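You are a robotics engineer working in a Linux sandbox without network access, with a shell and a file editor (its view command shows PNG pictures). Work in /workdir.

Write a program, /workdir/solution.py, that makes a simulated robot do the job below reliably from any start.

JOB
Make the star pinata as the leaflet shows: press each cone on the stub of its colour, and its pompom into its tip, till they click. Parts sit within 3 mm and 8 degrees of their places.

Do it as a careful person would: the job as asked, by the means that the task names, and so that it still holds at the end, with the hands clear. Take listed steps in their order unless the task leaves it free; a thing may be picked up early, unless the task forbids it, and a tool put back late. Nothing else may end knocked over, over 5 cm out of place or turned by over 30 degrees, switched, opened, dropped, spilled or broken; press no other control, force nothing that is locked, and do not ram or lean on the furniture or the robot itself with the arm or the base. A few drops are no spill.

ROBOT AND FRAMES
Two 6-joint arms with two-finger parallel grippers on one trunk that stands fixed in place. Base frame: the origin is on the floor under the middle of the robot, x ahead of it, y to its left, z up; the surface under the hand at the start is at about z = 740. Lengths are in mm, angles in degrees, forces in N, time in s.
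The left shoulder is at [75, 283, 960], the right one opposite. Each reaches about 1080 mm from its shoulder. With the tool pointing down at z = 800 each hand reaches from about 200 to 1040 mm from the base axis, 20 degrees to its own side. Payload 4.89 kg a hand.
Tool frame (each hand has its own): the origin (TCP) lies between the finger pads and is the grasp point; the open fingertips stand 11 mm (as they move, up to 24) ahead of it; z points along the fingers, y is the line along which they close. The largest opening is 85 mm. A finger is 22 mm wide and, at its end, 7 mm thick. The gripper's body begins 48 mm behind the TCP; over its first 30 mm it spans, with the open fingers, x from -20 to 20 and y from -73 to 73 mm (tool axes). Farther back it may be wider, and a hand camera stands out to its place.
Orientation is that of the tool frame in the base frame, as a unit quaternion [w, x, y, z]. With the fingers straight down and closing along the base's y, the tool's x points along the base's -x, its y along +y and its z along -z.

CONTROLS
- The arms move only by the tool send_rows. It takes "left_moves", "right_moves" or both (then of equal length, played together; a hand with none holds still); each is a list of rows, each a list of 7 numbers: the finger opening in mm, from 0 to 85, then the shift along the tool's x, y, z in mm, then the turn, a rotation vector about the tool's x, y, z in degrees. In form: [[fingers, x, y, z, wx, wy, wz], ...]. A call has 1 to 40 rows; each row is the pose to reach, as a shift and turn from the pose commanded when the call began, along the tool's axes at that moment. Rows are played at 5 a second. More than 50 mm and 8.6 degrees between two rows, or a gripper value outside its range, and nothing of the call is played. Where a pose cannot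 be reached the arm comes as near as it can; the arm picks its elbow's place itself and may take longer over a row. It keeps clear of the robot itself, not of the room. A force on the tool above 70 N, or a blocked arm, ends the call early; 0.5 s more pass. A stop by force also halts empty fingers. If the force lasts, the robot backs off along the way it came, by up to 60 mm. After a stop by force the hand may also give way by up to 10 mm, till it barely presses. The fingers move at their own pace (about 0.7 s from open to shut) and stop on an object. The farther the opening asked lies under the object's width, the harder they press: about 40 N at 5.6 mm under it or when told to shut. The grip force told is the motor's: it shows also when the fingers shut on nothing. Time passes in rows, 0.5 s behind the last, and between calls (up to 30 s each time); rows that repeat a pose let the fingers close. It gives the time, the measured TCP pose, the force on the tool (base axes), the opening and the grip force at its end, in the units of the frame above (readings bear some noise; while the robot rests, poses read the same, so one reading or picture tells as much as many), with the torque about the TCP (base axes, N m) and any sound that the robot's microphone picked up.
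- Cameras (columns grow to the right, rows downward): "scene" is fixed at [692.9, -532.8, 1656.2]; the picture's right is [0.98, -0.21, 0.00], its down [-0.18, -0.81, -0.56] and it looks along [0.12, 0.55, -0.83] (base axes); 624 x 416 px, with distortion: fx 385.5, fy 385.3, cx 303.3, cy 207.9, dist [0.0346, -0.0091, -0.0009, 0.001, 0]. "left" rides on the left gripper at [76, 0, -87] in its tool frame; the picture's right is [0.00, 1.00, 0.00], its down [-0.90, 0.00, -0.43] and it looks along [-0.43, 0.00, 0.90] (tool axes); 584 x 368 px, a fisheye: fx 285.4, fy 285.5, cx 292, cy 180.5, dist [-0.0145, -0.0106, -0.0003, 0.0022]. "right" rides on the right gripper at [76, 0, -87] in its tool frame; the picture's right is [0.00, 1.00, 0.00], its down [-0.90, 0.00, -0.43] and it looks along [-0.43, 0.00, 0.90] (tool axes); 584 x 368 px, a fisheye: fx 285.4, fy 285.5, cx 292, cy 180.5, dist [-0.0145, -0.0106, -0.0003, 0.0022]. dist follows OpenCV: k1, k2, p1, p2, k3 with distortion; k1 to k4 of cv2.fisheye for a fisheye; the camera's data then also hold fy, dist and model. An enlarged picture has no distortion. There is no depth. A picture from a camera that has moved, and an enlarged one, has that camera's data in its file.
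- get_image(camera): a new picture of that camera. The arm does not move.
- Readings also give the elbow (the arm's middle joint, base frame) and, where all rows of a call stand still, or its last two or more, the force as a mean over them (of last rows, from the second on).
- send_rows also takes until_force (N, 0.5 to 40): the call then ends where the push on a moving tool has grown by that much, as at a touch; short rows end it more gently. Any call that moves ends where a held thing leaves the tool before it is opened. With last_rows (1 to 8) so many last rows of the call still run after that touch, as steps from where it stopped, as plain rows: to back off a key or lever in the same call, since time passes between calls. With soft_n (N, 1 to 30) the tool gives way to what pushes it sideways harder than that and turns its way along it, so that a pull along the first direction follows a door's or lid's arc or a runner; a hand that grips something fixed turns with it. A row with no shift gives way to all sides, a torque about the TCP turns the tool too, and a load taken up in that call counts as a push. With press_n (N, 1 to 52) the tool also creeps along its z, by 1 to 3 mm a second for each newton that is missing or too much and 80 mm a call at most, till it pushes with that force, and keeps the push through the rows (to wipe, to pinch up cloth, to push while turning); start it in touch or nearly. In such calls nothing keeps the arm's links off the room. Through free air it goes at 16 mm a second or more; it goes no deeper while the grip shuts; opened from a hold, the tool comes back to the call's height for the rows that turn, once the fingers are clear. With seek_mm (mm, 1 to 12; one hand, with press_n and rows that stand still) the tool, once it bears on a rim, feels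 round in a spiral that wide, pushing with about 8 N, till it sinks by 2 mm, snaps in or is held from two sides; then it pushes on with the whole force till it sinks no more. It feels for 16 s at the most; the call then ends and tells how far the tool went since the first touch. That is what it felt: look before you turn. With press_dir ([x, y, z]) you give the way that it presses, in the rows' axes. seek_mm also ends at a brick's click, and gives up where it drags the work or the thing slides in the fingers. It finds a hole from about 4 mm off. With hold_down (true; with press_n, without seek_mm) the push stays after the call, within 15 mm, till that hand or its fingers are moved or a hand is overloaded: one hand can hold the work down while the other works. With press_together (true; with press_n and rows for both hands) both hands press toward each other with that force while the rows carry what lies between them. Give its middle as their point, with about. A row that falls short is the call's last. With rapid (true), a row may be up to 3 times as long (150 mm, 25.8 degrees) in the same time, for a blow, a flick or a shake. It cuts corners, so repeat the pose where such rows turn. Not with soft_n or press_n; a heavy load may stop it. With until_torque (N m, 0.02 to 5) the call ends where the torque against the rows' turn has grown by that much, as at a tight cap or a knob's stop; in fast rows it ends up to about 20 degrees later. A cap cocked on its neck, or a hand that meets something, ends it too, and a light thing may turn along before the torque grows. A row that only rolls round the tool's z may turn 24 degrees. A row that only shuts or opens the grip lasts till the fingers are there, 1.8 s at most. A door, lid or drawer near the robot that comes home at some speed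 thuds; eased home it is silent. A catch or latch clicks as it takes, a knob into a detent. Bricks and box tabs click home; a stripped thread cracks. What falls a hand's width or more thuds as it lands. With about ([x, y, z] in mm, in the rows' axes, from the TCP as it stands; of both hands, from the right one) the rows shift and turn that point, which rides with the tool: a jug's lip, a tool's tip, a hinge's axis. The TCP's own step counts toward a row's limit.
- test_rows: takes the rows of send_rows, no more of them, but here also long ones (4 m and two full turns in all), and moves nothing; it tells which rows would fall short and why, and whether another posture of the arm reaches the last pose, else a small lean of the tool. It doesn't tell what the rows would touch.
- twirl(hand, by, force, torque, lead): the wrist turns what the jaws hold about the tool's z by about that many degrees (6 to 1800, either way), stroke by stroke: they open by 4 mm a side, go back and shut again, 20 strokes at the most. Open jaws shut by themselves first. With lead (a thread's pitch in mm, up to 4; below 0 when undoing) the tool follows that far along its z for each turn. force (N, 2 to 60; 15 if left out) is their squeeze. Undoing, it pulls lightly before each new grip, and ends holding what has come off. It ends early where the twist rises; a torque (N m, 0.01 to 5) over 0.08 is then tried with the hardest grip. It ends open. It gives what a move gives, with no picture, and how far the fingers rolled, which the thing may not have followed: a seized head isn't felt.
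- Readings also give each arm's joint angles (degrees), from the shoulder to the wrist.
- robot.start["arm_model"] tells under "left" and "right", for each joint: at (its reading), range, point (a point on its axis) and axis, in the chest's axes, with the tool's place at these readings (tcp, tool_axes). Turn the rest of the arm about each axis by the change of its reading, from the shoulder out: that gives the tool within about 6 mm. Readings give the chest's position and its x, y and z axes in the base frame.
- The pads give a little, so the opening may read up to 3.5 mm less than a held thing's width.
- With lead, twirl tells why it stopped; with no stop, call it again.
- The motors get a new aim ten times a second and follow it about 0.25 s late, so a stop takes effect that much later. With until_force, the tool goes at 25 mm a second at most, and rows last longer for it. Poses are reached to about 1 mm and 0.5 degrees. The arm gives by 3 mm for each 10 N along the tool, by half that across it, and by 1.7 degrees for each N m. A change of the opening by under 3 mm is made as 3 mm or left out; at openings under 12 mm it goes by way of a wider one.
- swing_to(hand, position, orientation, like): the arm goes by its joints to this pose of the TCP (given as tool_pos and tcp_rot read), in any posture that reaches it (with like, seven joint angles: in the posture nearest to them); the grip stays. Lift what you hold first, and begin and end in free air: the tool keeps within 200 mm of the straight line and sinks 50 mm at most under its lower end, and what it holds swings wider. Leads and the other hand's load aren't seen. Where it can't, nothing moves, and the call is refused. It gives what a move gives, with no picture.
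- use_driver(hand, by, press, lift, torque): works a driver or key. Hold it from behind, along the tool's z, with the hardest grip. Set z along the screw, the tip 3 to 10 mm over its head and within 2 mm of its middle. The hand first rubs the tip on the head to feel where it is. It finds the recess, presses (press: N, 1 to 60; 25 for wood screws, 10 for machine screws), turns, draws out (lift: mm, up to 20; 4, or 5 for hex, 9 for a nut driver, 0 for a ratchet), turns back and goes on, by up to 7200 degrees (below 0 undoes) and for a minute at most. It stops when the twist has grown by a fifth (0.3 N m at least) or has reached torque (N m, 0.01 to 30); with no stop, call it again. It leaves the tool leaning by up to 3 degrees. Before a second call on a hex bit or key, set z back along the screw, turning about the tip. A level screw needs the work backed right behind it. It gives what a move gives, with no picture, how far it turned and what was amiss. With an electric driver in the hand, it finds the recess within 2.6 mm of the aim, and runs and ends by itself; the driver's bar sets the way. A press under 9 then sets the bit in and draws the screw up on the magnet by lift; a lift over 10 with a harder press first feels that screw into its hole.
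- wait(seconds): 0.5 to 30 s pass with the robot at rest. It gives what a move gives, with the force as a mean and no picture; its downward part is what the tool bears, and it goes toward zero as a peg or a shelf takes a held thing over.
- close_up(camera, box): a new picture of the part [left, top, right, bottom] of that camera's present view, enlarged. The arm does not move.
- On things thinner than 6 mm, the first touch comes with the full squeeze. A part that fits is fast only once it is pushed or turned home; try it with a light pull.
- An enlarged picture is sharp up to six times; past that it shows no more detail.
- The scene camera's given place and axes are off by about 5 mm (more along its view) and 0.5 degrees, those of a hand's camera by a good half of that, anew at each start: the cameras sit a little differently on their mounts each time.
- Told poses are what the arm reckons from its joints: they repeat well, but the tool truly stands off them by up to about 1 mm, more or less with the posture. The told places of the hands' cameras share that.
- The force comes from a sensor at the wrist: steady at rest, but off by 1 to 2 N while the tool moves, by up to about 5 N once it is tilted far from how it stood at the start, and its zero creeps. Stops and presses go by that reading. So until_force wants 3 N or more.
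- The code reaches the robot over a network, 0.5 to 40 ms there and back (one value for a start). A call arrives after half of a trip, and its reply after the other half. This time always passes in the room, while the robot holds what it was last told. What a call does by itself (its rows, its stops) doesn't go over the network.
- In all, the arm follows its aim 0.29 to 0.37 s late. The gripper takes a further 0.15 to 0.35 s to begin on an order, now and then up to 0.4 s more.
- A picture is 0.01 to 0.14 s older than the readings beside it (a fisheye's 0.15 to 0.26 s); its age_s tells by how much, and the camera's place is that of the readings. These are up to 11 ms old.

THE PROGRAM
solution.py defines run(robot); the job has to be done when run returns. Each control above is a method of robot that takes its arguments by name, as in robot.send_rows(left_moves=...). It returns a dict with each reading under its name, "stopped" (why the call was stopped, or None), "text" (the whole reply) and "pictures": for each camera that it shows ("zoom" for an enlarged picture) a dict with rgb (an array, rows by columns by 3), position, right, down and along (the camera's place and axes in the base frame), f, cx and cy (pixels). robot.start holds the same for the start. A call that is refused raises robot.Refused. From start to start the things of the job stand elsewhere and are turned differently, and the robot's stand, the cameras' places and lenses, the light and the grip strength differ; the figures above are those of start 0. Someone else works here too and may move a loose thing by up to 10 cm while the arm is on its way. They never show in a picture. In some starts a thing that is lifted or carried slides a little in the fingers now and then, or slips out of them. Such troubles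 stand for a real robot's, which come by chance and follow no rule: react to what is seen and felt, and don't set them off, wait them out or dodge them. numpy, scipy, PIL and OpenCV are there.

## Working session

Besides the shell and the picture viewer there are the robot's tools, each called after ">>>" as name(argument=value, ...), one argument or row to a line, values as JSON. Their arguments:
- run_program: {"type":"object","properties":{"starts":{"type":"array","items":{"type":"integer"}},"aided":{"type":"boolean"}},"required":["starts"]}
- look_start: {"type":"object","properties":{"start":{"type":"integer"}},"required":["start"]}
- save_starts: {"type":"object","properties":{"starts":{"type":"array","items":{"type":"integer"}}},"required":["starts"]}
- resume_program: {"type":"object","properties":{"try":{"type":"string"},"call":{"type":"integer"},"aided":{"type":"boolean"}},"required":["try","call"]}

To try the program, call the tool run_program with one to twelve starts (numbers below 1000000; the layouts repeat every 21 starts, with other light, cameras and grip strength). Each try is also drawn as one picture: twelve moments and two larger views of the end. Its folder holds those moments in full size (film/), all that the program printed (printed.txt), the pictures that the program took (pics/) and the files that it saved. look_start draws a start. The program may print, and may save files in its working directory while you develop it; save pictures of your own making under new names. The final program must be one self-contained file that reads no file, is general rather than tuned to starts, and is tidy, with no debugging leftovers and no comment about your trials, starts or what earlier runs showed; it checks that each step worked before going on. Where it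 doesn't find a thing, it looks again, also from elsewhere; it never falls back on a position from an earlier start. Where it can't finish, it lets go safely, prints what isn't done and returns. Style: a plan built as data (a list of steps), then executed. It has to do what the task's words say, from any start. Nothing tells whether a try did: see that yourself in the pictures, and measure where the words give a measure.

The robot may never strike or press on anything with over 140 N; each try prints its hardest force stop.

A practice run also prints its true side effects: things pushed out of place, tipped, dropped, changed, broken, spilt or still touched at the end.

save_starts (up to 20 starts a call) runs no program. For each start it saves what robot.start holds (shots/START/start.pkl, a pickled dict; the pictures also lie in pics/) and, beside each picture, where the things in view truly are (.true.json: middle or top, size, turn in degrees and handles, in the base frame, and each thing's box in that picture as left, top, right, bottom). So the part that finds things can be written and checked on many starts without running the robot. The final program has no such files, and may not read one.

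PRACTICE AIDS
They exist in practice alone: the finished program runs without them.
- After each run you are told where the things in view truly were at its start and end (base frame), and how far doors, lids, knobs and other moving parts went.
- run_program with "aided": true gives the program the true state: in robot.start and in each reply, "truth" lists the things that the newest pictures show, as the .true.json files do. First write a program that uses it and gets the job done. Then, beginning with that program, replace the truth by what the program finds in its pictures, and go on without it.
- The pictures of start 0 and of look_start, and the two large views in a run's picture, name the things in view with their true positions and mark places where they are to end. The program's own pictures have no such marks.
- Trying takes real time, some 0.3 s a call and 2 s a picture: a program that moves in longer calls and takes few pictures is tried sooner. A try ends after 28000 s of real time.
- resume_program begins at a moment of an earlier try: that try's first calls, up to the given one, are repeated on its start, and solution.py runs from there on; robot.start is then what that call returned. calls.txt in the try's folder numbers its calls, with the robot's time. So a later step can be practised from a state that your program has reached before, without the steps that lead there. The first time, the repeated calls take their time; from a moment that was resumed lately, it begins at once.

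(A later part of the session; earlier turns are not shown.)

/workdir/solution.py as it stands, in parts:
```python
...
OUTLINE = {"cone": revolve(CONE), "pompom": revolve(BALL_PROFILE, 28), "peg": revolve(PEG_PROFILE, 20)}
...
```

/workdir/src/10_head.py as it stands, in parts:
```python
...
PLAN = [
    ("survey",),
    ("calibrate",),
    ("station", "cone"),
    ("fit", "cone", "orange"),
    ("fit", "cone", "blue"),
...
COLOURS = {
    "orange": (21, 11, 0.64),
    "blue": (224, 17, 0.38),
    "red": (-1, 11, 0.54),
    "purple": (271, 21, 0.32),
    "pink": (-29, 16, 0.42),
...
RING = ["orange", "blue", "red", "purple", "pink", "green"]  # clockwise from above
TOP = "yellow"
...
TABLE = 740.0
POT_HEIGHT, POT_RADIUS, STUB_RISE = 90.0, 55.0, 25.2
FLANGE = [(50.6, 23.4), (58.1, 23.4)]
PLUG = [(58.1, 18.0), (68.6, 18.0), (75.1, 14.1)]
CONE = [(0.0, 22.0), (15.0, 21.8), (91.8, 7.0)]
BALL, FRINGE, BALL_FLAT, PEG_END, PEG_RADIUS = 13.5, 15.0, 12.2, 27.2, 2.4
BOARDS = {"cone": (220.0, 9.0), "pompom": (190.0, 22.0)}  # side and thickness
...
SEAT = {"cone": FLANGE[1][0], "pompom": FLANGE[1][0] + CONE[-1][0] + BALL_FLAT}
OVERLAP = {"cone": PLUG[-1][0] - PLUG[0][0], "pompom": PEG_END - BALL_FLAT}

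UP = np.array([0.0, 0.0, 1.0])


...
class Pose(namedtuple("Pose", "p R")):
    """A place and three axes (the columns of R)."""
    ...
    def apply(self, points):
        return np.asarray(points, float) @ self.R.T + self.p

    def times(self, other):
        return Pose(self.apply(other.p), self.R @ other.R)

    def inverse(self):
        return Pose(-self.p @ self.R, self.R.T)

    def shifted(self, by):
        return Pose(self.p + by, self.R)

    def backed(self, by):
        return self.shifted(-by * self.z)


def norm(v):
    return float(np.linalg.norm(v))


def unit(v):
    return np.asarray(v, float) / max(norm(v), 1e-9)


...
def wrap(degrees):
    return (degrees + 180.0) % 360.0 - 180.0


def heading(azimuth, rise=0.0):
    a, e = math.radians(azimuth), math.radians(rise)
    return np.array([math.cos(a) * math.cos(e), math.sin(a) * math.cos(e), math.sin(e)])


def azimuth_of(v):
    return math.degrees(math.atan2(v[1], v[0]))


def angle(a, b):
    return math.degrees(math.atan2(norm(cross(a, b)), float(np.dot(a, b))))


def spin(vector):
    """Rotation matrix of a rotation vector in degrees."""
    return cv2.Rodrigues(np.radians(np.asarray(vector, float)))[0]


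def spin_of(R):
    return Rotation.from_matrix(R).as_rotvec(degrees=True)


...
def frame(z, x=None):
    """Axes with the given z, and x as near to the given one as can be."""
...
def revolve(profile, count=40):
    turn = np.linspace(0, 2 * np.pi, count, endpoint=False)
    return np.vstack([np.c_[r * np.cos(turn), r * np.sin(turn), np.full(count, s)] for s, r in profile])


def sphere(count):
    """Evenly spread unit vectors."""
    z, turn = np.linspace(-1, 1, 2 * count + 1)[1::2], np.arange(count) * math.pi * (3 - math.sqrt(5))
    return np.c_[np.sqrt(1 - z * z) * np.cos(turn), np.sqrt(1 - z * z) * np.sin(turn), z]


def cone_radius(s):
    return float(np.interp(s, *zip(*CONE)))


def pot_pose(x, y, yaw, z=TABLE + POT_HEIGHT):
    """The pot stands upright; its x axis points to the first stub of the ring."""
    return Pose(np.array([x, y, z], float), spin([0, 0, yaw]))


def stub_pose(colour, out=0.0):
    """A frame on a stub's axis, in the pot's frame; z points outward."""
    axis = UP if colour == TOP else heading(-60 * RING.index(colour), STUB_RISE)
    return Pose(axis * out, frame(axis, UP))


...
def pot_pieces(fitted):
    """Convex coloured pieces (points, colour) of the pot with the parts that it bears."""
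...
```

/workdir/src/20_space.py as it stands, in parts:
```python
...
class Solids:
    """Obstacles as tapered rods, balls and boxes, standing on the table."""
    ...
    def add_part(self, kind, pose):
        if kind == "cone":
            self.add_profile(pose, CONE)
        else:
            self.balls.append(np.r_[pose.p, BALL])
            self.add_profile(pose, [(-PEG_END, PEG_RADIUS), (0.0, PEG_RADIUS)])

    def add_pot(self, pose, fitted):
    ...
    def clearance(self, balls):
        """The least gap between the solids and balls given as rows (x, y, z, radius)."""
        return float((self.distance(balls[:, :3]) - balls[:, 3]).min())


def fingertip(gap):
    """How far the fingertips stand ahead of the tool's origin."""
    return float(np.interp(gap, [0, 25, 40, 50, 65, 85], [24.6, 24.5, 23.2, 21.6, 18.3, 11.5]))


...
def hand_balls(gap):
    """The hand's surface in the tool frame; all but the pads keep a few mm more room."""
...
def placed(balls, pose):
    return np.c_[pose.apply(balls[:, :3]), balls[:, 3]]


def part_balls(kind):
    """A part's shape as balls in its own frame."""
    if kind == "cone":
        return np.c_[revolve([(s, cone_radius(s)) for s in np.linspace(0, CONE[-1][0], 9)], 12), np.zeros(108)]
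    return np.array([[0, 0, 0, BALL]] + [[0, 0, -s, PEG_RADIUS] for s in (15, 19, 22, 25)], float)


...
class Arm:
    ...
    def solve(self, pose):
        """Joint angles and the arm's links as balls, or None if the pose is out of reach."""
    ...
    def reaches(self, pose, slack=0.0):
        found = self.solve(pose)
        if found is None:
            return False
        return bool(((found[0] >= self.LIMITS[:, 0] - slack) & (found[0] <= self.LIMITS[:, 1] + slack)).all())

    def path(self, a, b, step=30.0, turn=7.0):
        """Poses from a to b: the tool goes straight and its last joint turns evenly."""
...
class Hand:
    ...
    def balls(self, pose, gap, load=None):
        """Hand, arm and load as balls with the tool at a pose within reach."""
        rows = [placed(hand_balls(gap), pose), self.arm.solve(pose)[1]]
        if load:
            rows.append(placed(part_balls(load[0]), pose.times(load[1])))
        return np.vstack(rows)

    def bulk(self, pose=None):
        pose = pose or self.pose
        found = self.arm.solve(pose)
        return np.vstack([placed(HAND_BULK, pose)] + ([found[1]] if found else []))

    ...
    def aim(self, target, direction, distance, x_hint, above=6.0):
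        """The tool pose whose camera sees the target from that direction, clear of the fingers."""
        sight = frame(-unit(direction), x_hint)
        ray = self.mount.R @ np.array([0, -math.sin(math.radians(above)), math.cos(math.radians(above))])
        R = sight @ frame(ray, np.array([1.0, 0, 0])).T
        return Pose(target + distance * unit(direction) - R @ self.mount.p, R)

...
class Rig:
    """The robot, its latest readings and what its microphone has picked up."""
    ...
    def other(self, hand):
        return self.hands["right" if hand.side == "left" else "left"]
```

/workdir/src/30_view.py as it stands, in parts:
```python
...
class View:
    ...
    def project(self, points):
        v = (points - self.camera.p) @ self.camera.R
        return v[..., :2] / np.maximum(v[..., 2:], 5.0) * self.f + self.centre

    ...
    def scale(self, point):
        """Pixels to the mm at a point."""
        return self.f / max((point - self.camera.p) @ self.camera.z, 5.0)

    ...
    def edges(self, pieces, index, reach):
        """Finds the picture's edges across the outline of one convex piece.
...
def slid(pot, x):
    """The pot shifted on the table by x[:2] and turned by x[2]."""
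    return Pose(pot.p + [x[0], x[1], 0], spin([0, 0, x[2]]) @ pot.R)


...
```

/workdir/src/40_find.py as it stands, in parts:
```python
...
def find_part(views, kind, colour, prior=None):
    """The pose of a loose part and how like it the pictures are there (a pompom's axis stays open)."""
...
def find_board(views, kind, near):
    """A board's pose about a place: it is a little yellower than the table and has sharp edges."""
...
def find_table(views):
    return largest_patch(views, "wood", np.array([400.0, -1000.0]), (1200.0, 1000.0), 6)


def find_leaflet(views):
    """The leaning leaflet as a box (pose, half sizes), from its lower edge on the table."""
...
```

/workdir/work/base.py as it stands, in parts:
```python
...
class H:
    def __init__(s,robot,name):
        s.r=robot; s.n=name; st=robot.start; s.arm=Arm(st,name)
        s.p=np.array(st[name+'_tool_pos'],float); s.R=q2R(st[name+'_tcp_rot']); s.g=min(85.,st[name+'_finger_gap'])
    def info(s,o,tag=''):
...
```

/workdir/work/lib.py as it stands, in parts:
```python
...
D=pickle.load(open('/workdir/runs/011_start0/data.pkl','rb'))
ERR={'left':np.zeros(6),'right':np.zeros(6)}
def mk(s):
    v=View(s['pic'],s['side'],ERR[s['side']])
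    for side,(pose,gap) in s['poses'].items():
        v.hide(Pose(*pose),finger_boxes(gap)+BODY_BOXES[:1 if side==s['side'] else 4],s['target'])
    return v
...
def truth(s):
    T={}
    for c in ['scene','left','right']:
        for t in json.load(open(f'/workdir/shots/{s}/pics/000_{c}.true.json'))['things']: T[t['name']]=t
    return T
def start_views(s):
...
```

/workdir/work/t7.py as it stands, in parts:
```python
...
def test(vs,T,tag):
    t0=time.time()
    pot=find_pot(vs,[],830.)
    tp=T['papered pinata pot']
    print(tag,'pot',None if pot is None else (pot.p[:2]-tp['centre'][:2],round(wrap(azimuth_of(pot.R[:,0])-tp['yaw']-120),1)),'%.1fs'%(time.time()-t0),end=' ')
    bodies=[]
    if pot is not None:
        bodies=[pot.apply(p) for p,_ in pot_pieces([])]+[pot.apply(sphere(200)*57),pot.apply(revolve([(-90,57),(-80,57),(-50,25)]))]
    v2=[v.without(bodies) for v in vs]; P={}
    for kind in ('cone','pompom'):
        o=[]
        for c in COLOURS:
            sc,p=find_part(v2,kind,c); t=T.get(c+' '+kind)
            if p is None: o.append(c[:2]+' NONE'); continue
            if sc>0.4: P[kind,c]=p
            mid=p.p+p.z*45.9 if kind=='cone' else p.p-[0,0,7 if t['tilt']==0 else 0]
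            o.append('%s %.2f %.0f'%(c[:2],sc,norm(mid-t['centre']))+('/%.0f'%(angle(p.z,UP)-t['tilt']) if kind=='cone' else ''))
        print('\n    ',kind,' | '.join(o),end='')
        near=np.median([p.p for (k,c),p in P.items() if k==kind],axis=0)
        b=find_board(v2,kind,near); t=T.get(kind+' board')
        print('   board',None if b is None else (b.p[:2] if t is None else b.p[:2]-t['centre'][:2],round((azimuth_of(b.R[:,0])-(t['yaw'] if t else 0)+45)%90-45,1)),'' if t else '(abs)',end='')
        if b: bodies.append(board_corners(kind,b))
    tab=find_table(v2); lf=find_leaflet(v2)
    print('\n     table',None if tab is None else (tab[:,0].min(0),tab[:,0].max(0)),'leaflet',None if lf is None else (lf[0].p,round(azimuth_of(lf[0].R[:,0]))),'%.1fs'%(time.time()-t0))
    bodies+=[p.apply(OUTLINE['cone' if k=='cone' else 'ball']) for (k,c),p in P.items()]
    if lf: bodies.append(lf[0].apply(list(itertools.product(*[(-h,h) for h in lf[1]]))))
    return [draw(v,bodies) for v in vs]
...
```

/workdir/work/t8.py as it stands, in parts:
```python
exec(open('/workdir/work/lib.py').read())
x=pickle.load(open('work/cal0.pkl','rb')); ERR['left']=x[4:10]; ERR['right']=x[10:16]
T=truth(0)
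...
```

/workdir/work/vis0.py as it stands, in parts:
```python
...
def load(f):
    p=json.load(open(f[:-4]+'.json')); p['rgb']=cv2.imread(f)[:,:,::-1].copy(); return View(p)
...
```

View /workdir/work/t.png

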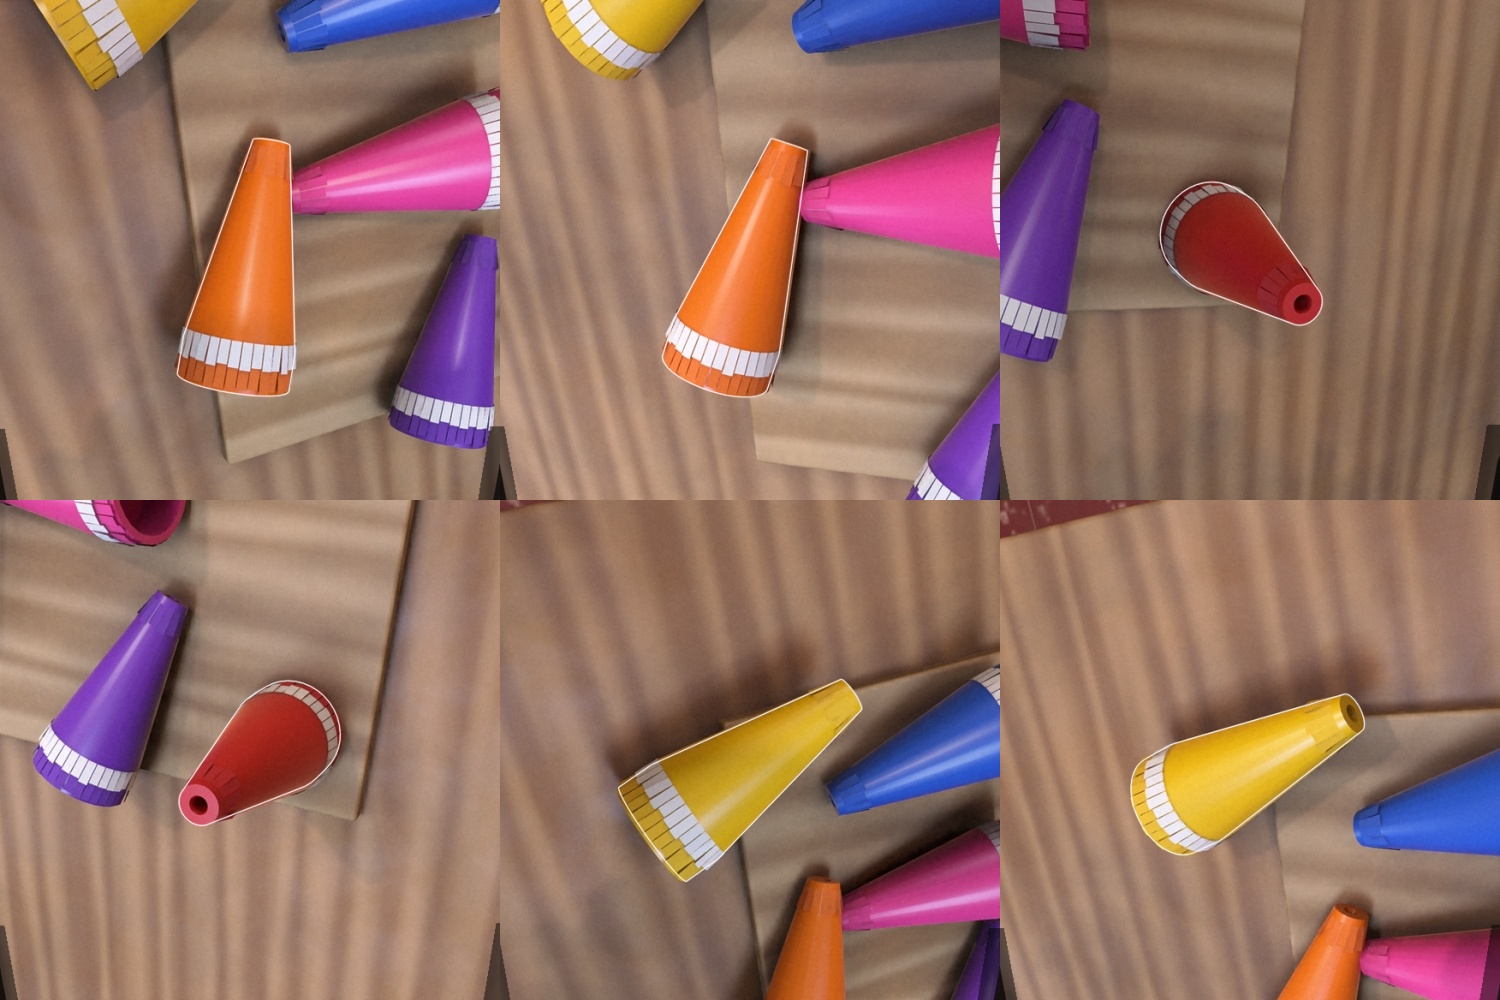

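```bash
cd /workdir; cat > work/t9.py <<'E'
exec(open('/workdir/work/lib.py').read())
x=pickle.load(open('work/cal0.pkl','rb')); ERR['left']=x[4:10]; ERR['right']=x[10:16]
T=truth(0); print(T['red cone'])
for c,shots in D['cone'].items():
    V=[mk(s) for s in shots]
    for c2 in [c]+(['purple'] if c=='red' else []):
        sc,p=find_part(V,'cone',c2)
        rows=[]
        for v in V:
            a,b,sh,n,e=v.edges([(p.apply(OUTLINE['cone']),c2)],0,2.5)
            O=OUTLINE['cone']; pts=O[a]+(O[b]-O[a])*sh[:,None]
            g=-((v.project(p.apply(pts))-e)*n).sum(1)/v.scale(p.p)
            rows.append(np.c_[pts[:,2],g])
        r=np.vstack(rows); bins=[-1,0.01,5,10,15,22,30,40,50,60,70,76,82,88,91.7,93]
        print(c2,' '.join('%5.2f'%np.median(r[(r[:,0]>a)&(r[:,0]<=b),1]) if ((r[:,0]>a)&(r[:,0]<=b)).any() else '   - ' for a,b in zip(bins,bins[1:])))
print(bins)
E
python work/t9.py
```

```text
{'name': 'red cone', 'centre': [880.0, 481.0, 795.0], 'size': [45.0, 44.0, 92.0], 'yaw': -92.0, 'tilt': 0, 'foot_top_z': [749.0, 841.0], 'box': [551, 209, 580, 245]}
orange  0.13  0.53  1.09    -   0.07  0.21  0.13  0.19  0.50  0.16 -0.18  0.16  0.54  0.17  0.27
red  0.26 -1.59 -0.41 -0.61 -1.07 -0.29 -0.13 -0.20  0.11  0.16  0.58  0.75  0.11  0.28  0.15
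purple  0.06  0.04  0.09 -2.49  0.03 -0.03 -0.04 -0.07 -0.05  0.00  0.07  0.14  0.34 -0.06 -0.17
yellow  0.54 -0.23 -1.09 -0.85  0.46  0.35  0.46  0.38  0.31  0.16  0.48  0.30  0.33  0.16 -0.10
[-1, 0.01, 5, 10, 15, 22, 30, 40, 50, 60, 70, 76, 82, 88, 91.7, 93]
```

```bash
cd /workdir; python - <<'E'
import pickle
st=pickle.load(open('shots/0/start.pkl','rb'))
for side in ('left','right'):
    m=st['arm_model'][side]; print(side,m['range'],m['at'])
for s in range(20):
    st=pickle.load(open(f'shots/{s}/start.pkl','rb')); print(s,st['left_tool_pos'],st['right_tool_pos'],st['left_tcp_rot'],st['arm_model']['left']['point'][0],st['chest position'])
E
cat runs/011_start0/calls.txt | head -30; grep -n "snap" -r runs/00[789]*/printed.txt runs/010*/printed.txt | head
```

```text
left [[-170.0, 170.0], [-95.0, 112.0], [0.0, 0.0], [2.0, 164.0], [-66.0, 273.0], [-170.0, 170.0], [-175.0, 175.0]] [-6.2, 1.73, 0.0, 90.81, 92.54, 89.98, -6.17]
right [[-170.0, 170.0], [-95.0, 112.0], [0.0, 0.0], [2.0, 164.0], [-66.0, 273.0], [-170.0, 170.0], [-175.0, 175.0]] [0.86, 10.83, 0.0, 84.05, 94.89, 90.02, 0.84]
0 [576.0, 341.1, 1125.4] [628.3, -277.3, 1102.0] [0.0, 0.0, 1.0, 0.0] [60.0, 420.0, 0.0] [0.1, -0.0, 960.1]
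1 [508.3, 237.2, 1145.3] [580.5, -212.5, 1071.3] [0.0, 0.0, 1.0, 0.0] [60.0, 420.0, 0.0] [0.0, -0.0, 959.9]
2 [596.4, 358.0, 1050.0] [537.8, -157.5, 1124.5] [0.001, 0.0, 1.0, 0.001] [60.0, 420.0, 0.0] [-0.2, 0.2, 959.8]
3 [606.3, 304.0, 1050.2] [636.8, -250.9, 1052.1] [0.0, -0.001, 1.0, 0.0] [60.0, 420.0, 0.0] [0.0, -0.0, 959.8]
4 [656.1, 356.2, 1067.0] [547.0, -234.7, 1064.6] [0.0, 0.0, 1.0, 0.0] [60.0, 420.0, 0.0] [-0.2, -0.0, 960.1]
5 [534.2, 169.6, 1083.0] [576.2, -301.5, 1061.4] [0.0, 0.0, 1.0, 0.0] [60.0, 420.0, 0.0] [0.1, 0.1, 960.1]
6 [541.5, 144.4, 1119.1] [506.0, -241.6, 1091.4] [0.0, 0.0, 1.0, 0.0] [60.0, 420.0, 0.0] [-0.2, -0.2, 960.1]
7 [603.8, 354.6, 1106.4] [550.8, -102.3, 1083.3] [0.001, 0.0, 1.0, 0.0] [60.0, 420.0, 0.0] [-0.1, -0.2, 959.9]
8 [578.9, 365.7, 1118.4] [557.5, -57.3, 1096.3] [0.0, 0.0, 1.0, 0.0] [60.0, 420.0, 0.0] [0.1, -0.1, 960.2]
9 [527.4, 189.0, 1102.4] [563.5, -304.2, 1117.6] [0.0, 0.0, 1.0, 0.0] [60.0, 420.0, 0.0] [0.0, -0.1, 959.9]
10 [531.3, 177.2, 1135.2] [647.6, -283.9, 1093.6] [-0.001, 0.0, 1.0, 0.0] [60.0, 420.0, 0.0] [-0.1, -0.2, 960.1]
11 [586.0, 331.3, 1064.6] [637.0, -255.8, 1092.0] [-0.001, 0.0, 1.0, 0.0] [60.0, 420.0, 0.0] [0.2, -0.1, 959.9]
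12 [502.0, 249.3, 1150.0] [649.2, -230.7, 1058.5] [0.0, 0.0, 1.0, 0.0] [60.0, 420.0, 0.0] [0.0, 0.0, 960.1]
13 [618.2, 426.7, 1099.6] [587.0, -170.4, 1113.1] [0.0, 0.0, 1.0, 0.0] [60.0, 420.0, 0.0] [-0.1, 0.2, 960.0]
14 [649.4, 289.1, 1070.1] [523.5, -199.8, 1106.3] [0.0, -0.001, 1.0, 0.0] [60.0, 420.0, 0.0] [-0.0, -0.0, 960.0]
15 [531.3, 179.7, 1116.0] [638.8, -237.4, 1051.6] [0.0, 0.0, 1.0, 0.0] [60.0, 420.0, 0.0] [-0.1, 0.1, 960.0]
16 [686.8, 318.9, 1068.0] [533.6, -172.1, 1154.5] [0.0, 0.0, 1.0, 0.0] [60.0, 420.0, 0.0] [0.0, -0.1, 960.0]
17 [637.2, 418.5, 1050.8] [525.7, -193.1, 1071.8] [0.0, 0.0, 1.0, 0.0] [60.0, 420.0, 0.0] [-0.1, -0.1, 959.9]
18 [495.3, 262.0, 1140.4] [547.6, -116.9, 1065.5] [0.0, 0.0, 1.0, 0.0] [60.0, 420.0, 0.0] [0.1, 0.0, 960.0]
19 [627.4, 318.7, 1058.3] [528.9, -184.9, 1109.2] [0.0, 0.0, 1.0, 0.0] [60.0, 420.0, 0.0] [0.1, -0.1, 960.0]
1 2.3 s send_rows
2 4.4 s send_rows
3 4.4 s close_up
4 7.3 s send_rows
5 7.3 s close_up
6 9.6 s send_rows
7 9.6 s close_up
8 13.5 s send_rows
9 13.5 s close_up
10 18.9 s send_rows
11 20.9 s send_rows
12 20.9 s close_up
13 25.1 s send_rows
14 25.1 s close_up
15 26.4 s send_rows
16 29.3 s send_rows
17 29.3 s close_up
18 32.0 s send_rows
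19 32.0 s close_up
20 34.9 s send_rows
21 34.9 s close_up
22 37.6 s send_rows
23 37.6 s close_up
24 40.9 s send_rows
25 41.0 s close_up
26 43.7 s send_rows
27 43.7 s close_up
28 45.0 s send_rows
29 47.7 s send_rows
30 50.1 s send_rows
runs/009_start4/printed.txt:43:-14 left t 95.8 pos [781.7, 173.9, 902.4] cmd [781.2 168.7 897.6] F [3.02, 14.25, 8.67] M [0.2, 0.12, 0.17] gap 0.0 29.2 | None ['heard: snap']
runs/009_start4/printed.txt:44:       right t 95.8 pos [769.2, 20.5, 912.1] cmd [769.   24.  912.5] F [-2.83, -10.44, 0.75] M [-0.21, 0.01, 0.06] gap 36.5 35.4 | None ['heard: snap']
```

```bash
cd /workdir; cat > src/50_plan.py <<'E'


# ------------------------------------------------------------------ planning

class World:
    """What is known of the things on the table. A part is named (kind, colour)."""

    def __init__(self):
        self.pot, self.fitted, self.loose = None, [], {}
        self.boards, self.leaflet, self.table = {}, None, None

    def seat(self, part):
        """The pose of a part that is home."""
        return self.pot.times(stub_pose(part[1], SEAT[part[0]]))

    def joint(self, part):
        """Where a part first meets what takes it."""
        seat = self.seat(part)
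        return seat.p + seat.z * (OVERLAP["cone"] if part[0] == "cone" else -BALL_FLAT)

    def inland(self, point):
        """How far a point lies inside the table's edge."""
        return cv2.pointPolygonTest(self.table, (float(point[0]), float(point[1])), True)

    def solids(self, skip=(), hands=(), floor=TABLE):
        solids = Solids(floor)
        if self.pot and "pot" not in skip:
            solids.add_pot(self.pot, [part for part in self.fitted if part not in skip])
        for part, pose in self.loose.items():
            if part not in skip:
                solids.add_part(part[0], pose)
        for kind, pose in self.boards.items():
            side, thickness = BOARDS[kind]
            solids.boxes.append((pose.backed(thickness / 2), np.array([side, side, thickness]) / 2))
        if self.leaflet:
            solids.boxes.append(self.leaflet)
        for hand in hands:
            solids.balls += list(hand.bulk())
        return solids

    def covers(self):
        """Convex bodies that stand in the way of a look for loose parts."""
        bodies = [points * 1.06 for points, _ in pot_pieces(self.fitted)]
        bodies += [sphere(100) * (POT_RADIUS + 5), revolve([(-POT_HEIGHT, POT_RADIUS + 2), (-50.0, 25.0)])]
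        bodies = [self.pot.apply(points) for points in bodies]
        if self.leaflet:
            pose, half = self.leaflet
            bodies.append(pose.apply(list(itertools.product(*zip(-half, half)))))
        return bodies


def within_reach(arm, pose):
    """The pose, drawn towards the arm's base as far as it takes to reach it."""
    inward = unit((arm.base - pose.p) * [1, 1, 0])
    return next((pose.shifted(inward * by) for by in range(0, 301, 20) if arm.reaches(pose.shifted(inward * by))), None)


def rest_pose(hand):
    return Pose(np.array([500.0, 400.0 * hand.arm.side, 1100.0]), frame(-UP, heading(180)))


def room_at(hand, solids, poses, gap, load=None):
    """The least clearance of hand, arm and load at the poses; -inf if one is out of reach."""
    if not all(hand.arm.reaches(pose) for pose in poses):
        return -math.inf
    return min(solids.clearance(hand.balls(pose, gap, load)) for pose in poses)


def find_route(hand, goal, opening, solids):
    """Poses to pass on a clear way to the goal, the goal included; None if there is none."""
    start, gap = hand.pose, hand.gap

    def room(pose, gaps):
        if not hand.arm.reaches(pose, 4.0):
            return -math.inf
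        return min(solids.clearance(hand.balls(pose, each, hand.load)) for each in gaps)

    first, last, known = room(start, [gap]), room(goal, [opening]), {}

    def clear(a, b):
        if (id(a), id(b)) not in known:
            at, count = hand.arm.path(a, b, 20.0, 8.0)
            gaps = {gap, opening} if b is goal else {gap}
            known[id(a), id(b)] = all(
                room(pose, gaps) > min(15, max(first, -30) + 0.2 * norm(pose.p - start.p), last + 0.2 * norm(pose.p - goal.p)) - 1.5
                for pose in map(at, np.linspace(0, 1, count + 1)[1:]))
        return known[id(a), id(b)]

    def raised(pose, height):
        return pose if pose.p[2] > height - 20 else within_reach(hand.arm, Pose(np.r_[pose.p[:2], height], pose.R))

    def rows(route):
        return sum(5 + hand.arm.path(a, b, 42.0, 7.5)[1] for a, b in zip([start] + route, route))

    if clear(start, goal):
        return [goal]
    routes, rest = [], rest_pose(hand)
    leave, arrive = start.backed(70), goal.backed(70)
    for height in (900, 960, 1020, 1080, 1140):
        up, down = raised(start, height), raised(goal, height)
        routes += [[up], [down], [up, down], [leave, down], [up, arrive], [up, rest, down],
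                   [leave, raised(leave, height), down], [leave, raised(leave, height), raised(arrive, height), arrive]]
    routes = [[pose for pose, before in zip(route, [start] + route) if pose is not before and pose is not goal] + [goal]
              for route in routes + [[leave], [arrive], [leave, arrive]] if all(route)]
    return next((route for route in sorted(routes, key=rows) if all(map(clear, [start] + route, route))), None)


def viewpoints(hand, target, wishes, solids, rolls=(0, 45, -45, 90, -90, 135, -135)):
    """Tool poses, best first, for a look at the target; wishes are (cost, direction, distance)."""
    now, toward = hand.pose, unit((hand.arm.base - target) * [1, 1, 0]) - 0.5 * UP
    options = []
    for cost, direction, distance in wishes:
        hindrance = max(0.0, 16 - solids.distance(target + np.outer(np.arange(40, distance, 10), direction)).min()) / 8
        for roll in rolls:
            pose = hand.aim(target, direction, distance, spin(direction * roll) @ toward)
            if hand.arm.reaches(pose):
                effort = abs(hand.arm.roll(pose) - hand.arm.roll(now)) + angle(pose.z, now.z) + norm(pose.p - now.p) / 6
                options.append((cost + hindrance + effort / 250, pose))
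    ranked = (pose for _, pose in sorted(options, key=lambda option: option[0]))
    return (pose for pose in ranked if room_at(hand, solids, [pose], hand.gap) > 20)


def load_pose(tool, pose):
    """A part's pose in the tool frame, with its free roll set so that its x faces the hand."""
    held = tool.inverse().times(pose)
    return Pose(held.p, frame(held.z, -UP - [0.01, 0, 0]))


def setting_pose(world, part, load, hand, helper, opening, near=None):
    """(cost, tool pose with the load at its seat) that leaves room and lets both cameras see; or None."""
    kind, seat, joint = part[0], world.seat(part), world.joint(part)
    solids, eye = world.solids(hands=[helper]), helper.pose.times(helper.mount).p
    sight = joint + seat.z * 18 + np.outer(np.arange(16, 140, 4.0), unit(eye - joint))
    best = None
    for turn in range(-180, 180, 10):
        tool = Pose(seat.p, seat.R @ spin([0, 0, turn])).times(load.inverse())
        if tool.z[2] > -0.05 or not hand.arm.reaches(tool):
            continue
        joints, own = hand.arm.solve(tool)[0], unit(tool.times(hand.mount).p - joint)
        apart = angle(own, eye - joint)
        cost = angle(tool.z, -UP) / 120 + abs(joints[5]) / 400 + abs(joints[4] - 90) / 150
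        cost += max(0, 55 - min(apart, 180 - apart)) / 25 + (kind == "pompom") * max(0, 45 - angle(own, seat.z)) / 30
        cost += norm(spin_of(near.R.T @ tool.R)) / 25 if near else 0
        if best and cost > best[0]:
            continue
        outside = tool.shifted(seat.z * (OVERLAP[kind] + 14))
        room = room_at(hand, solids, [tool.shifted(-2 * seat.z), outside, tool.backed(25), tool.backed(50)], opening)
        if room < 2.5:
            continue
        skin = outside.apply(hand_balls(opening)[:, :3])
        cost += max(0, 9 - room) / 6 + max(0, 7 - np.linalg.norm(skin[:, None] - sight, axis=2).min()) / 5
        if not best or cost < best[0]:
            best = (cost, tool)
    return best


Grasp = namedtuple("Grasp", "cost tool opening width direct")


def grasp_options(kind, pose):
    """Ways to pinch a part across its axis: (cost, tool pose, opening, width at the pads, the way's name)."""
    axis, down = pose.z, frame(pose.z, -UP)[:, 0]
    upright = angle(axis, UP) < 25
    rolls = range(-180, 180, 15) if upright else (0, 10, -10, 20, -20, 32, -32, 45, -45)
    if kind == "cone":
        leans, easiest = ((28, 36, 45, 60), 36) if upright else ((50, 60, 68, 76, 85, 95, 105, 120), 76)
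        spots = ((14, 10, 0.0), (15, 16, 0.15), (24, 17, 0.5), (38, 19, 0.9), (52, 20, 1.3))
        twists, margins = (0, 180), ((7.0, 0.0), (4.0, 0.5))
    else:
        leans, easiest = ((0, 14, 28), 28) if upright else ((40, 53, 66, 80, 95, 110, 125), 66)
        spots = ((0, 18, 0.0), (0, 20, 0.3), (0, 22, 0.8))
        twists, margins = ((180, 0) if upright else (180, 160, -160, 135, -135, 110, -110, 90, -90, 65, -65, 30, -30, 0)), ((5.0, 0.0), (3.0, 0.5))
    for lean, roll in itertools.product(leans, rolls):
        side, c, s = spin(axis * roll) @ down, math.cos(math.radians(lean)), math.sin(math.radians(lean))
        plain = frame(side * s - axis * c, axis * s + side * c)
        tilt = angle(plain[:, 2], -UP)
        if tilt > 65:
            continue
        for twist, (place, ahead, spot_cost), (margin, tight_cost) in itertools.product(twists, spots, margins):
            width = 2 * (cone_radius(place - 11) if kind == "cone" else BALL)
            cost = abs(lean - easiest) / 60 + tilt / 100 + spot_cost + tight_cost + (0 if upright else abs(roll) / 50)
            cost += min(abs(wrap(twist - twists[0])) / 50, 0.5)
            tool = Pose(pose.p + axis * place - plain[:, 2] * ahead, plain @ spin([0, 0, twist]))
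            yield cost, tool, width + 2 * margin, width, (lean, twist, place, ahead)


def choose_grasp(world, part, pose, hand, helper=None, steady=False):
    """The best clear grasp; it is direct if the part can be set on from it while the helper looks on."""
    solids, itself = world.solids(skip=[part], hands=[hand.rig.other(hand)]), Solids(-math.inf)
    itself.add_part(part[0], pose)
    now, settings, options, best = hand.pose, {}, [], None
    for cost, tool, *rest in grasp_options(part[0], pose):
        turn = angle(tool.z, now.z) + angle(tool.R[:, 0], now.R[:, 0])
        options.append((cost + turn / (60 if steady else 900), tool, *rest))
    for cost, tool, opening, width, way in sorted(options, key=lambda option: option[0]):
        if best and cost > best.cost:
            break
        fingers = placed(hand_balls(opening), tool)
        if solids.clearance(fingers[fingers[:, 3] == 0]) < 1.5 or itself.clearance(fingers) < 1.5:
            continue
        poses = [tool.backed(by) for by in (0, 12, 30, APPROACH)]
        room = min(room_at(hand, solids, poses, opening), room_at(hand, solids, [tool, tool.shifted(LIFT * UP)], width - 2),
                   itself.clearance(placed(hand_balls(width), tool)) + 4)
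        if room < 1.5:
            continue
        cost += 0.3 * max(0, 4 - room) + 0.1 * max(0, 7 - room_at(hand, solids, poses[:1], opening))
        if helper and way not in settings and (not best or cost < best.cost):
            settings[way] = setting_pose(world, part, load_pose(tool, pose), hand, helper, width + RELEASE)
        cost += 0 if not helper else settings[way][0] if settings.get(way) else 3.5
        if not best or cost < best.cost:
            best = Grasp(cost, tool, opening, width, bool(settings.get(way)))
    return best


def landing_poses(world, part, hand, worker):
    """Tool poses, best first, that lay the held part on a free spot in the worker's easy reach."""
    kind, load = hand.load
    around, solids = world.solids(floor=-math.inf), world.solids(hands=[hand.rig.other(hand)])
    spots = np.array(list(itertools.product(np.arange(640, 960, 20.0), np.arange(-600, 601, 20.0), [TABLE + 15])))
    free = around.distance(spots) - (60 if kind == "cone" else 28)
    far = np.linalg.norm((spots - worker.arm.base)[:, :2], axis=1)
    off = worker.arm.side * (spots[:, 1] - world.pot.p[1])
    inland = np.array([world.inland(spot) for spot in spots])
    costs = (np.maximum(0, 40 - free) / 20 + np.maximum(0, far - 780) / 50 + np.maximum(0, 230 - off) / 40
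             + np.maximum(0, 120 - inland) / 30 + np.linalg.norm(spots - hand.pose.p, axis=1) / 500)
    rests = [(-11.0, 46.0), (90.0, 0.0)] if kind == "cone" else [(24.0, 0.0), (0.0, 0.0), (-20.0, 0.0), (60.0, 0.0)]
    options = []
    for index in [i for i in np.argsort(costs) if free[i] > 12 and inland[i] > 70][:6]:
        home = azimuth_of(worker.arm.base - spots[index]) + (0 if kind == "cone" else 180)
        for (order, (rise, middle)), azimuth, roll in itertools.product(enumerate(rests), range(-180, 180, 30), range(-90, 91, 15)):
            axis = heading(home + azimuth, rise)
            pose = Pose(spots[index] - axis * middle, frame(axis, UP + 1e-2 * heading(home + azimuth + 180)) @ spin([0, 0, roll]))
            lowest = placed(part_balls(kind), pose)
            tool = pose.shifted(UP * (TABLE + 1.0 - (lowest[:, 2] - lowest[:, 3]).min())).times(load.inverse())
            if angle(tool.z, -UP) < 55:
                options.append((costs[index] + 0.6 * order + angle(tool.z, -UP) / 60 + max(0, abs(azimuth) - 60) / 90, tool))
    ranked = (tool for _, tool in sorted(options, key=lambda option: option[0]))
    return (tool for tool in ranked
            if room_at(hand, solids, [tool, tool.backed(APPROACH), tool.shifted(LIFT * UP)], hand.gap + RELEASE) > 1.5)


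def choose_station(world, kind, hands):
    """Where the pot serves best: in both hands' reach and away from the parts of this kind."""
    pot = world.pot.p
    others, leaflet = world.solids(skip=["pot"], floor=-math.inf), Solids(-math.inf)
    leaflet.boxes = [world.leaflet] if world.leaflet else []
    waiting = np.array([pose.p + pose.z * 40 * (kind == "cone") for part, pose in world.loose.items() if part[0] == kind] or [pot + 999])

    def room(points):
        return np.minimum(others.distance(points - UP * (POT_HEIGHT - 5)) - POT_RADIUS, others.distance(points) - 90)

    spots = np.array(list(itertools.product(np.arange(660, 860, 10.0), np.arange(-200, 201, 10.0), [pot[2]])))
    apart = np.linalg.norm((spots[:, None] - waiting)[..., :2], axis=2).min(1)
    costs = (np.maximum(0, 260 - apart) + 0.7 * np.abs(spots[:, 0] - 750) + 0.15 * np.linalg.norm(spots - pot, axis=1)
             + 2 * np.maximum(0, 35 - room(spots)) + 3 * np.maximum(0, 220 - leaflet.distance(spots + 60 * UP)))
    for spot in spots[np.argsort(costs)]:
        above = Pose(np.r_[spot[:2], pot[2] + 215], frame(-UP, heading(180)))
        way = room(np.linspace(pot, spot, 12))
        if (way[-1] > 10 and way.min() > min(6, way[0] - 1) and world.inland(spot) > POT_RADIUS + 25
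                and all(hand.arm.reaches(above) for hand in hands)):
            return spot
    return None


def pot_grip(world, azimuth, tilt=0.0):
    """(tool pose, width, way down) for a hold on the top stub or its cone; the camera faces the azimuth."""
    capped = ("cone", TOP) in world.fitted
    height, width, way = (SEAT["cone"] + 27, 2 * cone_radius(27), 70.0) if capped else (FLANGE[1][0] + 1.5, 2 * PLUG[0][1], 40.0)
    z = heading(azimuth + 180, tilt - 90)
    tips = world.pot.p + UP * (height + 11 * math.sin(math.radians(tilt)))
    return Pose(tips - z * fingertip(width), frame(z, heading(azimuth))), width, way


def pot_path(pot, place, turn, tool):
    """Tool poses that slide the held pot to a place and turn it by so many degrees."""
    count = max(2, math.ceil(max(norm(place - pot.p) / 18, abs(turn) / 7.5)))
    pace = np.r_[0.3, 0.7, np.ones(count - 2), 0.7, 0.3]
    grip = pot.inverse().times(tool)
    return [slid(pot, np.r_[(place - pot.p)[:2], turn] * t).times(grip) for t in np.cumsum(pace) / pace.sum()]


def follows(arm, poses):
    """Whether the arm reaches all poses without its last joint passing its stop."""
    return all(map(arm.reaches, poses)) and np.abs(np.diff([arm.roll(pose) for pose in poses])).max(initial=0) < 60
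E
python - <<'E'
s=open('/workdir/src/10_head.py').read()
s=s.replace('''UP = np.array([0.0, 0.0, 1.0])
''','''PARTS = [(kind, colour) for kind in ("cone", "pompom") for colour in COLOURS]

# The work.
APPROACH, LIFT, RELEASE = 45.0, 40.0, 11.0  # way in to a grasp, way up from it, opening to let go
SERVING, HOLDING = 112.0, 187.0  # azimuths, towards the worker, of the served stub and of the holder's camera

UP = np.array([0.0, 0.0, 1.0])
''')
s=s.replace("CONE = [(0.0, 22.0), (15.0, 21.8), (91.8, 7.0)]","CONE = [(0.0, 22.1), (15.0, 21.9), (91.8, 7.2)]")
open('/workdir/src/10_head.py','w').write(s)
E
cat > work/fake.py <<'E'
exec(open('/workdir/work/lib.py').read())
class FakeRobot:
    Refused=RuntimeError
    def __init__(s,n): s.start=pickle.load(open(f'/workdir/shots/{n}/start.pkl','rb'))
def put(hand,pose,gap=None):
    x,y,z,w=Rotation.from_matrix(pose.R).as_quat()
    hand.rig.state[hand.side+'_tool_pos']=pose.p; hand.rig.state[hand.side+'_tcp_rot']=[w,x,y,z]
    if gap is not None: hand.rig.state[hand.side+'_finger_gap']=gap
def true_world(n,seed=0):
    import os
    T=truth(n); W=World(); rng=np.random.default_rng(seed*100+n)
    t=T['papered pinata pot']; W.pot=pot_pose(*t['centre'][:2],t['yaw']+120)
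    cache=f'/workdir/work/d/w{n}.pkl'
    if not os.path.exists(cache):
        vs=start_views(n); b={}
        for k in BOARDS:
            near=np.median([T[c+' '+k]['centre'] for c in COLOURS],axis=0); b[k]=tuple(find_board(vs,k,near))
        lf=find_leaflet(vs)
        pickle.dump((b,None if lf is None else (tuple(lf[0]),lf[1]),find_table(vs)),open(cache,'wb'))
    b,lf,W.table=pickle.load(open(cache,'rb'))
    for k in BOARDS:
        t=T.get(k+' board'); W.boards[k]=Pose(np.array([*t['centre'][:2],740+BOARDS[k][1]]),spin([0,0,t['yaw']])) if t else Pose(*b[k])
    W.leaflet=None if lf is None or lf[0][0][0]<1100 else (Pose(*lf[0]),lf[1])
    for c in COLOURS:
        t=T[c+' cone']; a=heading(t['yaw']-90,90-t['tilt']); W.loose['cone',c]=Pose(np.array(t['centre'])-45.9*a,frame(a))
        t=T[c+' pompom']; S=Solids(-1e9); S.boxes=W.solids().boxes[1:2]
        best=None
        for k in range(200):
            a=heading(rng.uniform(0,360),90-t['tilt']); P=Pose(np.array(t['centre'])+7*a,frame(a))
            if t['tilt']: P.p[2]=753.5
            cl=S.clearance(placed(part_balls('pompom'),P))
            if t['tilt']>80: cl=-abs(S.distance((P.p-a*26)[None])[0]-2)
            if best is None or cl>best[0]: best=(cl,P)
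            if cl>-0.3 or t['tilt']==0: break
        W.loose['pompom',c]=best[1]
    return W
E
cat > work/t10.py <<'E'
exec(open('/workdir/work/fake.py').read())
def observer_wishes(side,top):
    return [(abs(d)/60+abs(r-r0)/40+abs(dist-260)/200,heading(side*(az+d),r),dist) for az,r0 in ([(225,25)] if top else [(SERVING+90,38)]) for d in (0,15,-15,30) for r in (r0,r0+12) for dist in (260,310)]
for n in map(int,sys.argv[1:]):
    rig=Rig(FakeRobot(n)); W=true_world(n); H=rig.hands
    for h in H.values(): put(h,rest_pose(h),60)
    print('== start',n,W.pot.p[:2],'leaflet',W.leaflet is not None)
    for step in PLAN:
        t0=time.time()
        if step[0]=='station':
            spot=choose_station(W,step[1],H.values()); print('  station',spot)
            W.pot=Pose(spot,W.pot.R)
        if step[0]!='fit': continue
        part=step[1:]; pose=W.loose[part]
        w=H['left'] if pose.p[1]>W.pot.p[1] else H['right']; h=rig.other(w); side=w.arm.side
        put(w,rest_pose(w),57)
        if part[1]!=TOP: W.pot=pot_pose(*W.pot.p[:2],side*SERVING+60*RING.index(part[1]))
        if part[0]=='pompom' and part[1]!=TOP: put(h,pot_grip(W,side*HOLDING)[0],40)
        else: put(h,next(viewpoints(h,W.joint(part),observer_wishes(side,part[1]==TOP),W.solids(hands=[w]),rolls=(0,45,-45))),60)
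        g=choose_grasp(W,part,pose,w,h)
        msg=''
        if g:
            L=load_pose(g.tool,pose); 
            msg='cost %.1f %s lean %.0f flip %+.1f tilt %.0f at %s open %.0f'%(g.cost,'direct' if g.direct else 'SHIFT',angle(-L.z,UP),L.z[0],angle(g.tool.z,-UP),L.p,g.opening)
            r=find_route(w,g.tool.backed(APPROACH),g.opening,W.solids(hands=[h])); msg+=' route %s'%(len(r) if r else None)
            put(w,g.tool.shifted(LIFT*UP),g.width); w.load=(part[0],L); del W.loose[part]
            if g.direct:
                c,tool=setting_pose(W,part,L,w,h,g.width+RELEASE); seat=W.seat(part)
                r=find_route(w,tool.shifted(seat.z*(OVERLAP[part[0]]+14)),g.width,W.solids(hands=[h]))
                msg+=' set %.1f turn %.0f route %s'%(c,azimuth_of(seat.R.T@tool.times(L).R[:,0]),len(r) if r else None)
            else:
                tool=next(landing_poses(W,part,w,w),None); msg+=' landing %s'%(None if tool is None else (tool.times(L).p,round(angle(tool.times(L).z,UP))),)
            w.load=None
        else: del W.loose[part]; msg='NO GRASP'
        print('  ',part[0][:3],part[1][:3],pose.p.round(),round(angle(pose.z,UP)),msg,'%.1fs'%(time.time()-t0))
        W.fitted.append(part)
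E
python work/t10.py 0 1
```

```text
== start 0 [779.  22.] leaflet True
  station [750.  20. 830.]
   con ora [850. 295. 774.] 101 cost 1.5 direct lean 76 flip +1.0 tilt 25 at [-36.87   0.    28.19] open 53 route 1 set 0.3 turn 10 route 1 6.0s
   con blu [711. 428. 774.] 101 cost 1.6 direct lean 76 flip +1.0 tilt 25 at [-36.87   0.    28.19] open 53 route 1 set 0.3 turn 10 route 1 5.0s
   con gre [647. 504. 762.] 86 cost 1.5 direct lean 76 flip +1.0 tilt 10 at [-36.87   0.    28.19] open 53 route 1 set 0.3 turn 10 route 1 5.7s
   con red [880. 481. 749.] 0 cost 1.6 direct lean 36 flip +0.6 tilt 36 at [-14.11   0.    36.42] open 58 route 2 set 0.7 turn 10 route 1 4.7s
   con pur [911. 388. 774.] 101 cost 1.5 direct lean 76 flip +1.0 tilt 25 at [-36.87   0.    28.19] open 53 route 1 set 0.3 turn 10 route 1 4.9s
   con pin [785. 425. 774.] 101 cost 1.6 direct lean 76 flip +1.0 tilt 25 at [-36.87   0.    28.19] open 53 route 1 set 0.3 turn 10 route 1 5.9s
   con yel [717. 261. 761.] 83 cost 2.1 direct lean 68 flip +0.9 tilt 15 at [-22.25  -0.    25.99] open 58 route 1 set 1.3 turn 80 route 2 8.8s
  station [730. 100. 830.]
   pom ora [ 679. -171.  754.] 66 cost 2.3 direct lean 66 flip +0.8 tilt 0 at [ 0.  0. 20.] open 37 route 1 set 1.5 turn 0 route 1 6.9s
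   pom blu [ 865. -145.  775.] 0 cost 1.6 direct lean 14 flip -0.2 tilt 14 at [ 0.  0. 18.] open 37 route 1 set 1.0 turn 60 route 1 6.6s
   pom red [ 800. -145.  775.] 0 cost 1.6 direct lean 14 flip -0.2 tilt 14 at [ 0.  0. 18.] open 37 route 1 set 1.0 turn 60 route 1 7.7s
   pom pur [ 913. -285.  754.] 66 cost 4.5 SHIFT lean 66 flip -0.3 tilt 0 at [ 0.  0. 20.] open 37 route 1 landing (array([ 840. , -380. ,  754.5]), 66) 5.2s
   pom pin [ 675. -313.  754.] 66 cost 1.0 direct lean 66 flip -0.9 tilt 0 at [ 0.  0. 18.] open 37 route 1 set 0.8 turn -40 route 1 2.0s
   pom gre [ 753. -342.  754.] 66 cost 1.0 direct lean 66 flip -0.9 tilt 0 at [ 0.  0. 18.] open 37 route 1 set 0.8 turn -40 route 1 2.6s
   pom yel [ 735. -210.  775.] 0 cost 0.9 direct lean 14 flip -0.2 tilt 14 at [ 0.  0. 20.] open 37 route 1 set 0.2 turn 40 route 2 2.9s
== start 1 [791.  21.] leaflet True
  station [750.   0. 830.]
   con ora [731. 239. 774.] 101 cost 1.9 direct lean 76 flip +1.0 tilt 27 at [-36.87   0.    28.19] open 53 route 1 set 0.3 turn 10 route 1 8.6s
   con blu [781. 309. 774.] 101 cost 3.1 direct lean 85 flip +1.0 tilt 19 at [-51.8    0.    24.53] open 42 route 1 set 0.4 turn 10 route 1 5.0s
   con gre [698. 426. 774.] 101 cost 1.6 direct lean 76 flip +1.0 tilt 25 at [-36.87   0.    28.19] open 53 route 1 set 0.3 turn 10 route 1 6.8s
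   con red [881. 439. 777.] 109 cost 1.7 direct lean 76 flip +1.0 tilt 33 at [-36.87   0.    28.19] open 53 route 1 set 0.3 turn 10 route 2 5.9s
   con pur [888. 322. 774.] 101 cost 1.6 direct lean 76 flip +1.0 tilt 25 at [-36.87   0.    28.19] open 53 route 1 set 0.3 turn 10 route 1 5.8s
   con pin [852. 389. 774.] 101 cost 1.6 direct lean 76 flip +1.0 tilt 25 at [-36.87   0.    28.19] open 53 route 1 set 0.3 turn 10 route 1 5.3s
   con yel [675. 338. 765.] 101 cost 2.3 direct lean 68 flip +0.9 tilt 33 at [-22.25   0.    25.99] open 58 route 1 set 1.3 turn 80 route 2 7.7s
  station [750.  70. 830.]
   pom ora [ 735. -195.  775.] 0 cost 1.6 direct lean 14 flip -0.2 tilt 14 at [ 0.  0. 18.] open 37 route 1 set 1.0 turn 60 route 1 8.2s
   pom blu [ 865. -195.  775.] 0 cost 1.6 direct lean 14 flip -0.2 tilt 14 at [ 0.  0. 18.] open 37 route 1 set 1.0 turn 60 route 1 7.2s
   pom red [ 893. -395.  754.] 66 cost 0.8 direct lean 66 flip -0.9 tilt 0 at [ 0.  0. 18.] open 37 route 1 set 0.8 turn -40 route 1 1.9s
   pom pur [ 683. -316.  754.] 66 cost 1.4 direct lean 66 flip -0.9 tilt 0 at [ 0.  0. 18.] open 37 route 1 set 0.8 turn -40 route 1 2.4s
   pom pin [ 636. -193.  754.] 66 cost 0.9 direct lean 66 flip -0.9 tilt 0 at [ 0.  0. 18.] open 37 route 1 set 0.8 turn -40 route 1 2.3s
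   pom gre [ 729. -397.  754.] 66 cost 1.0 direct lean 66 flip -0.9 tilt 0 at [ 0.  0. 18.] open 37 route 1 set 0.8 turn -40 route 1 2.4s
   pom yel [ 735. -260.  775.] 0 cost 0.9 direct lean 14 flip -0.2 tilt 14 at [ 0.  0. 20.] open 37 route 1 set 0.2 turn 40 route 2 2.6s
```

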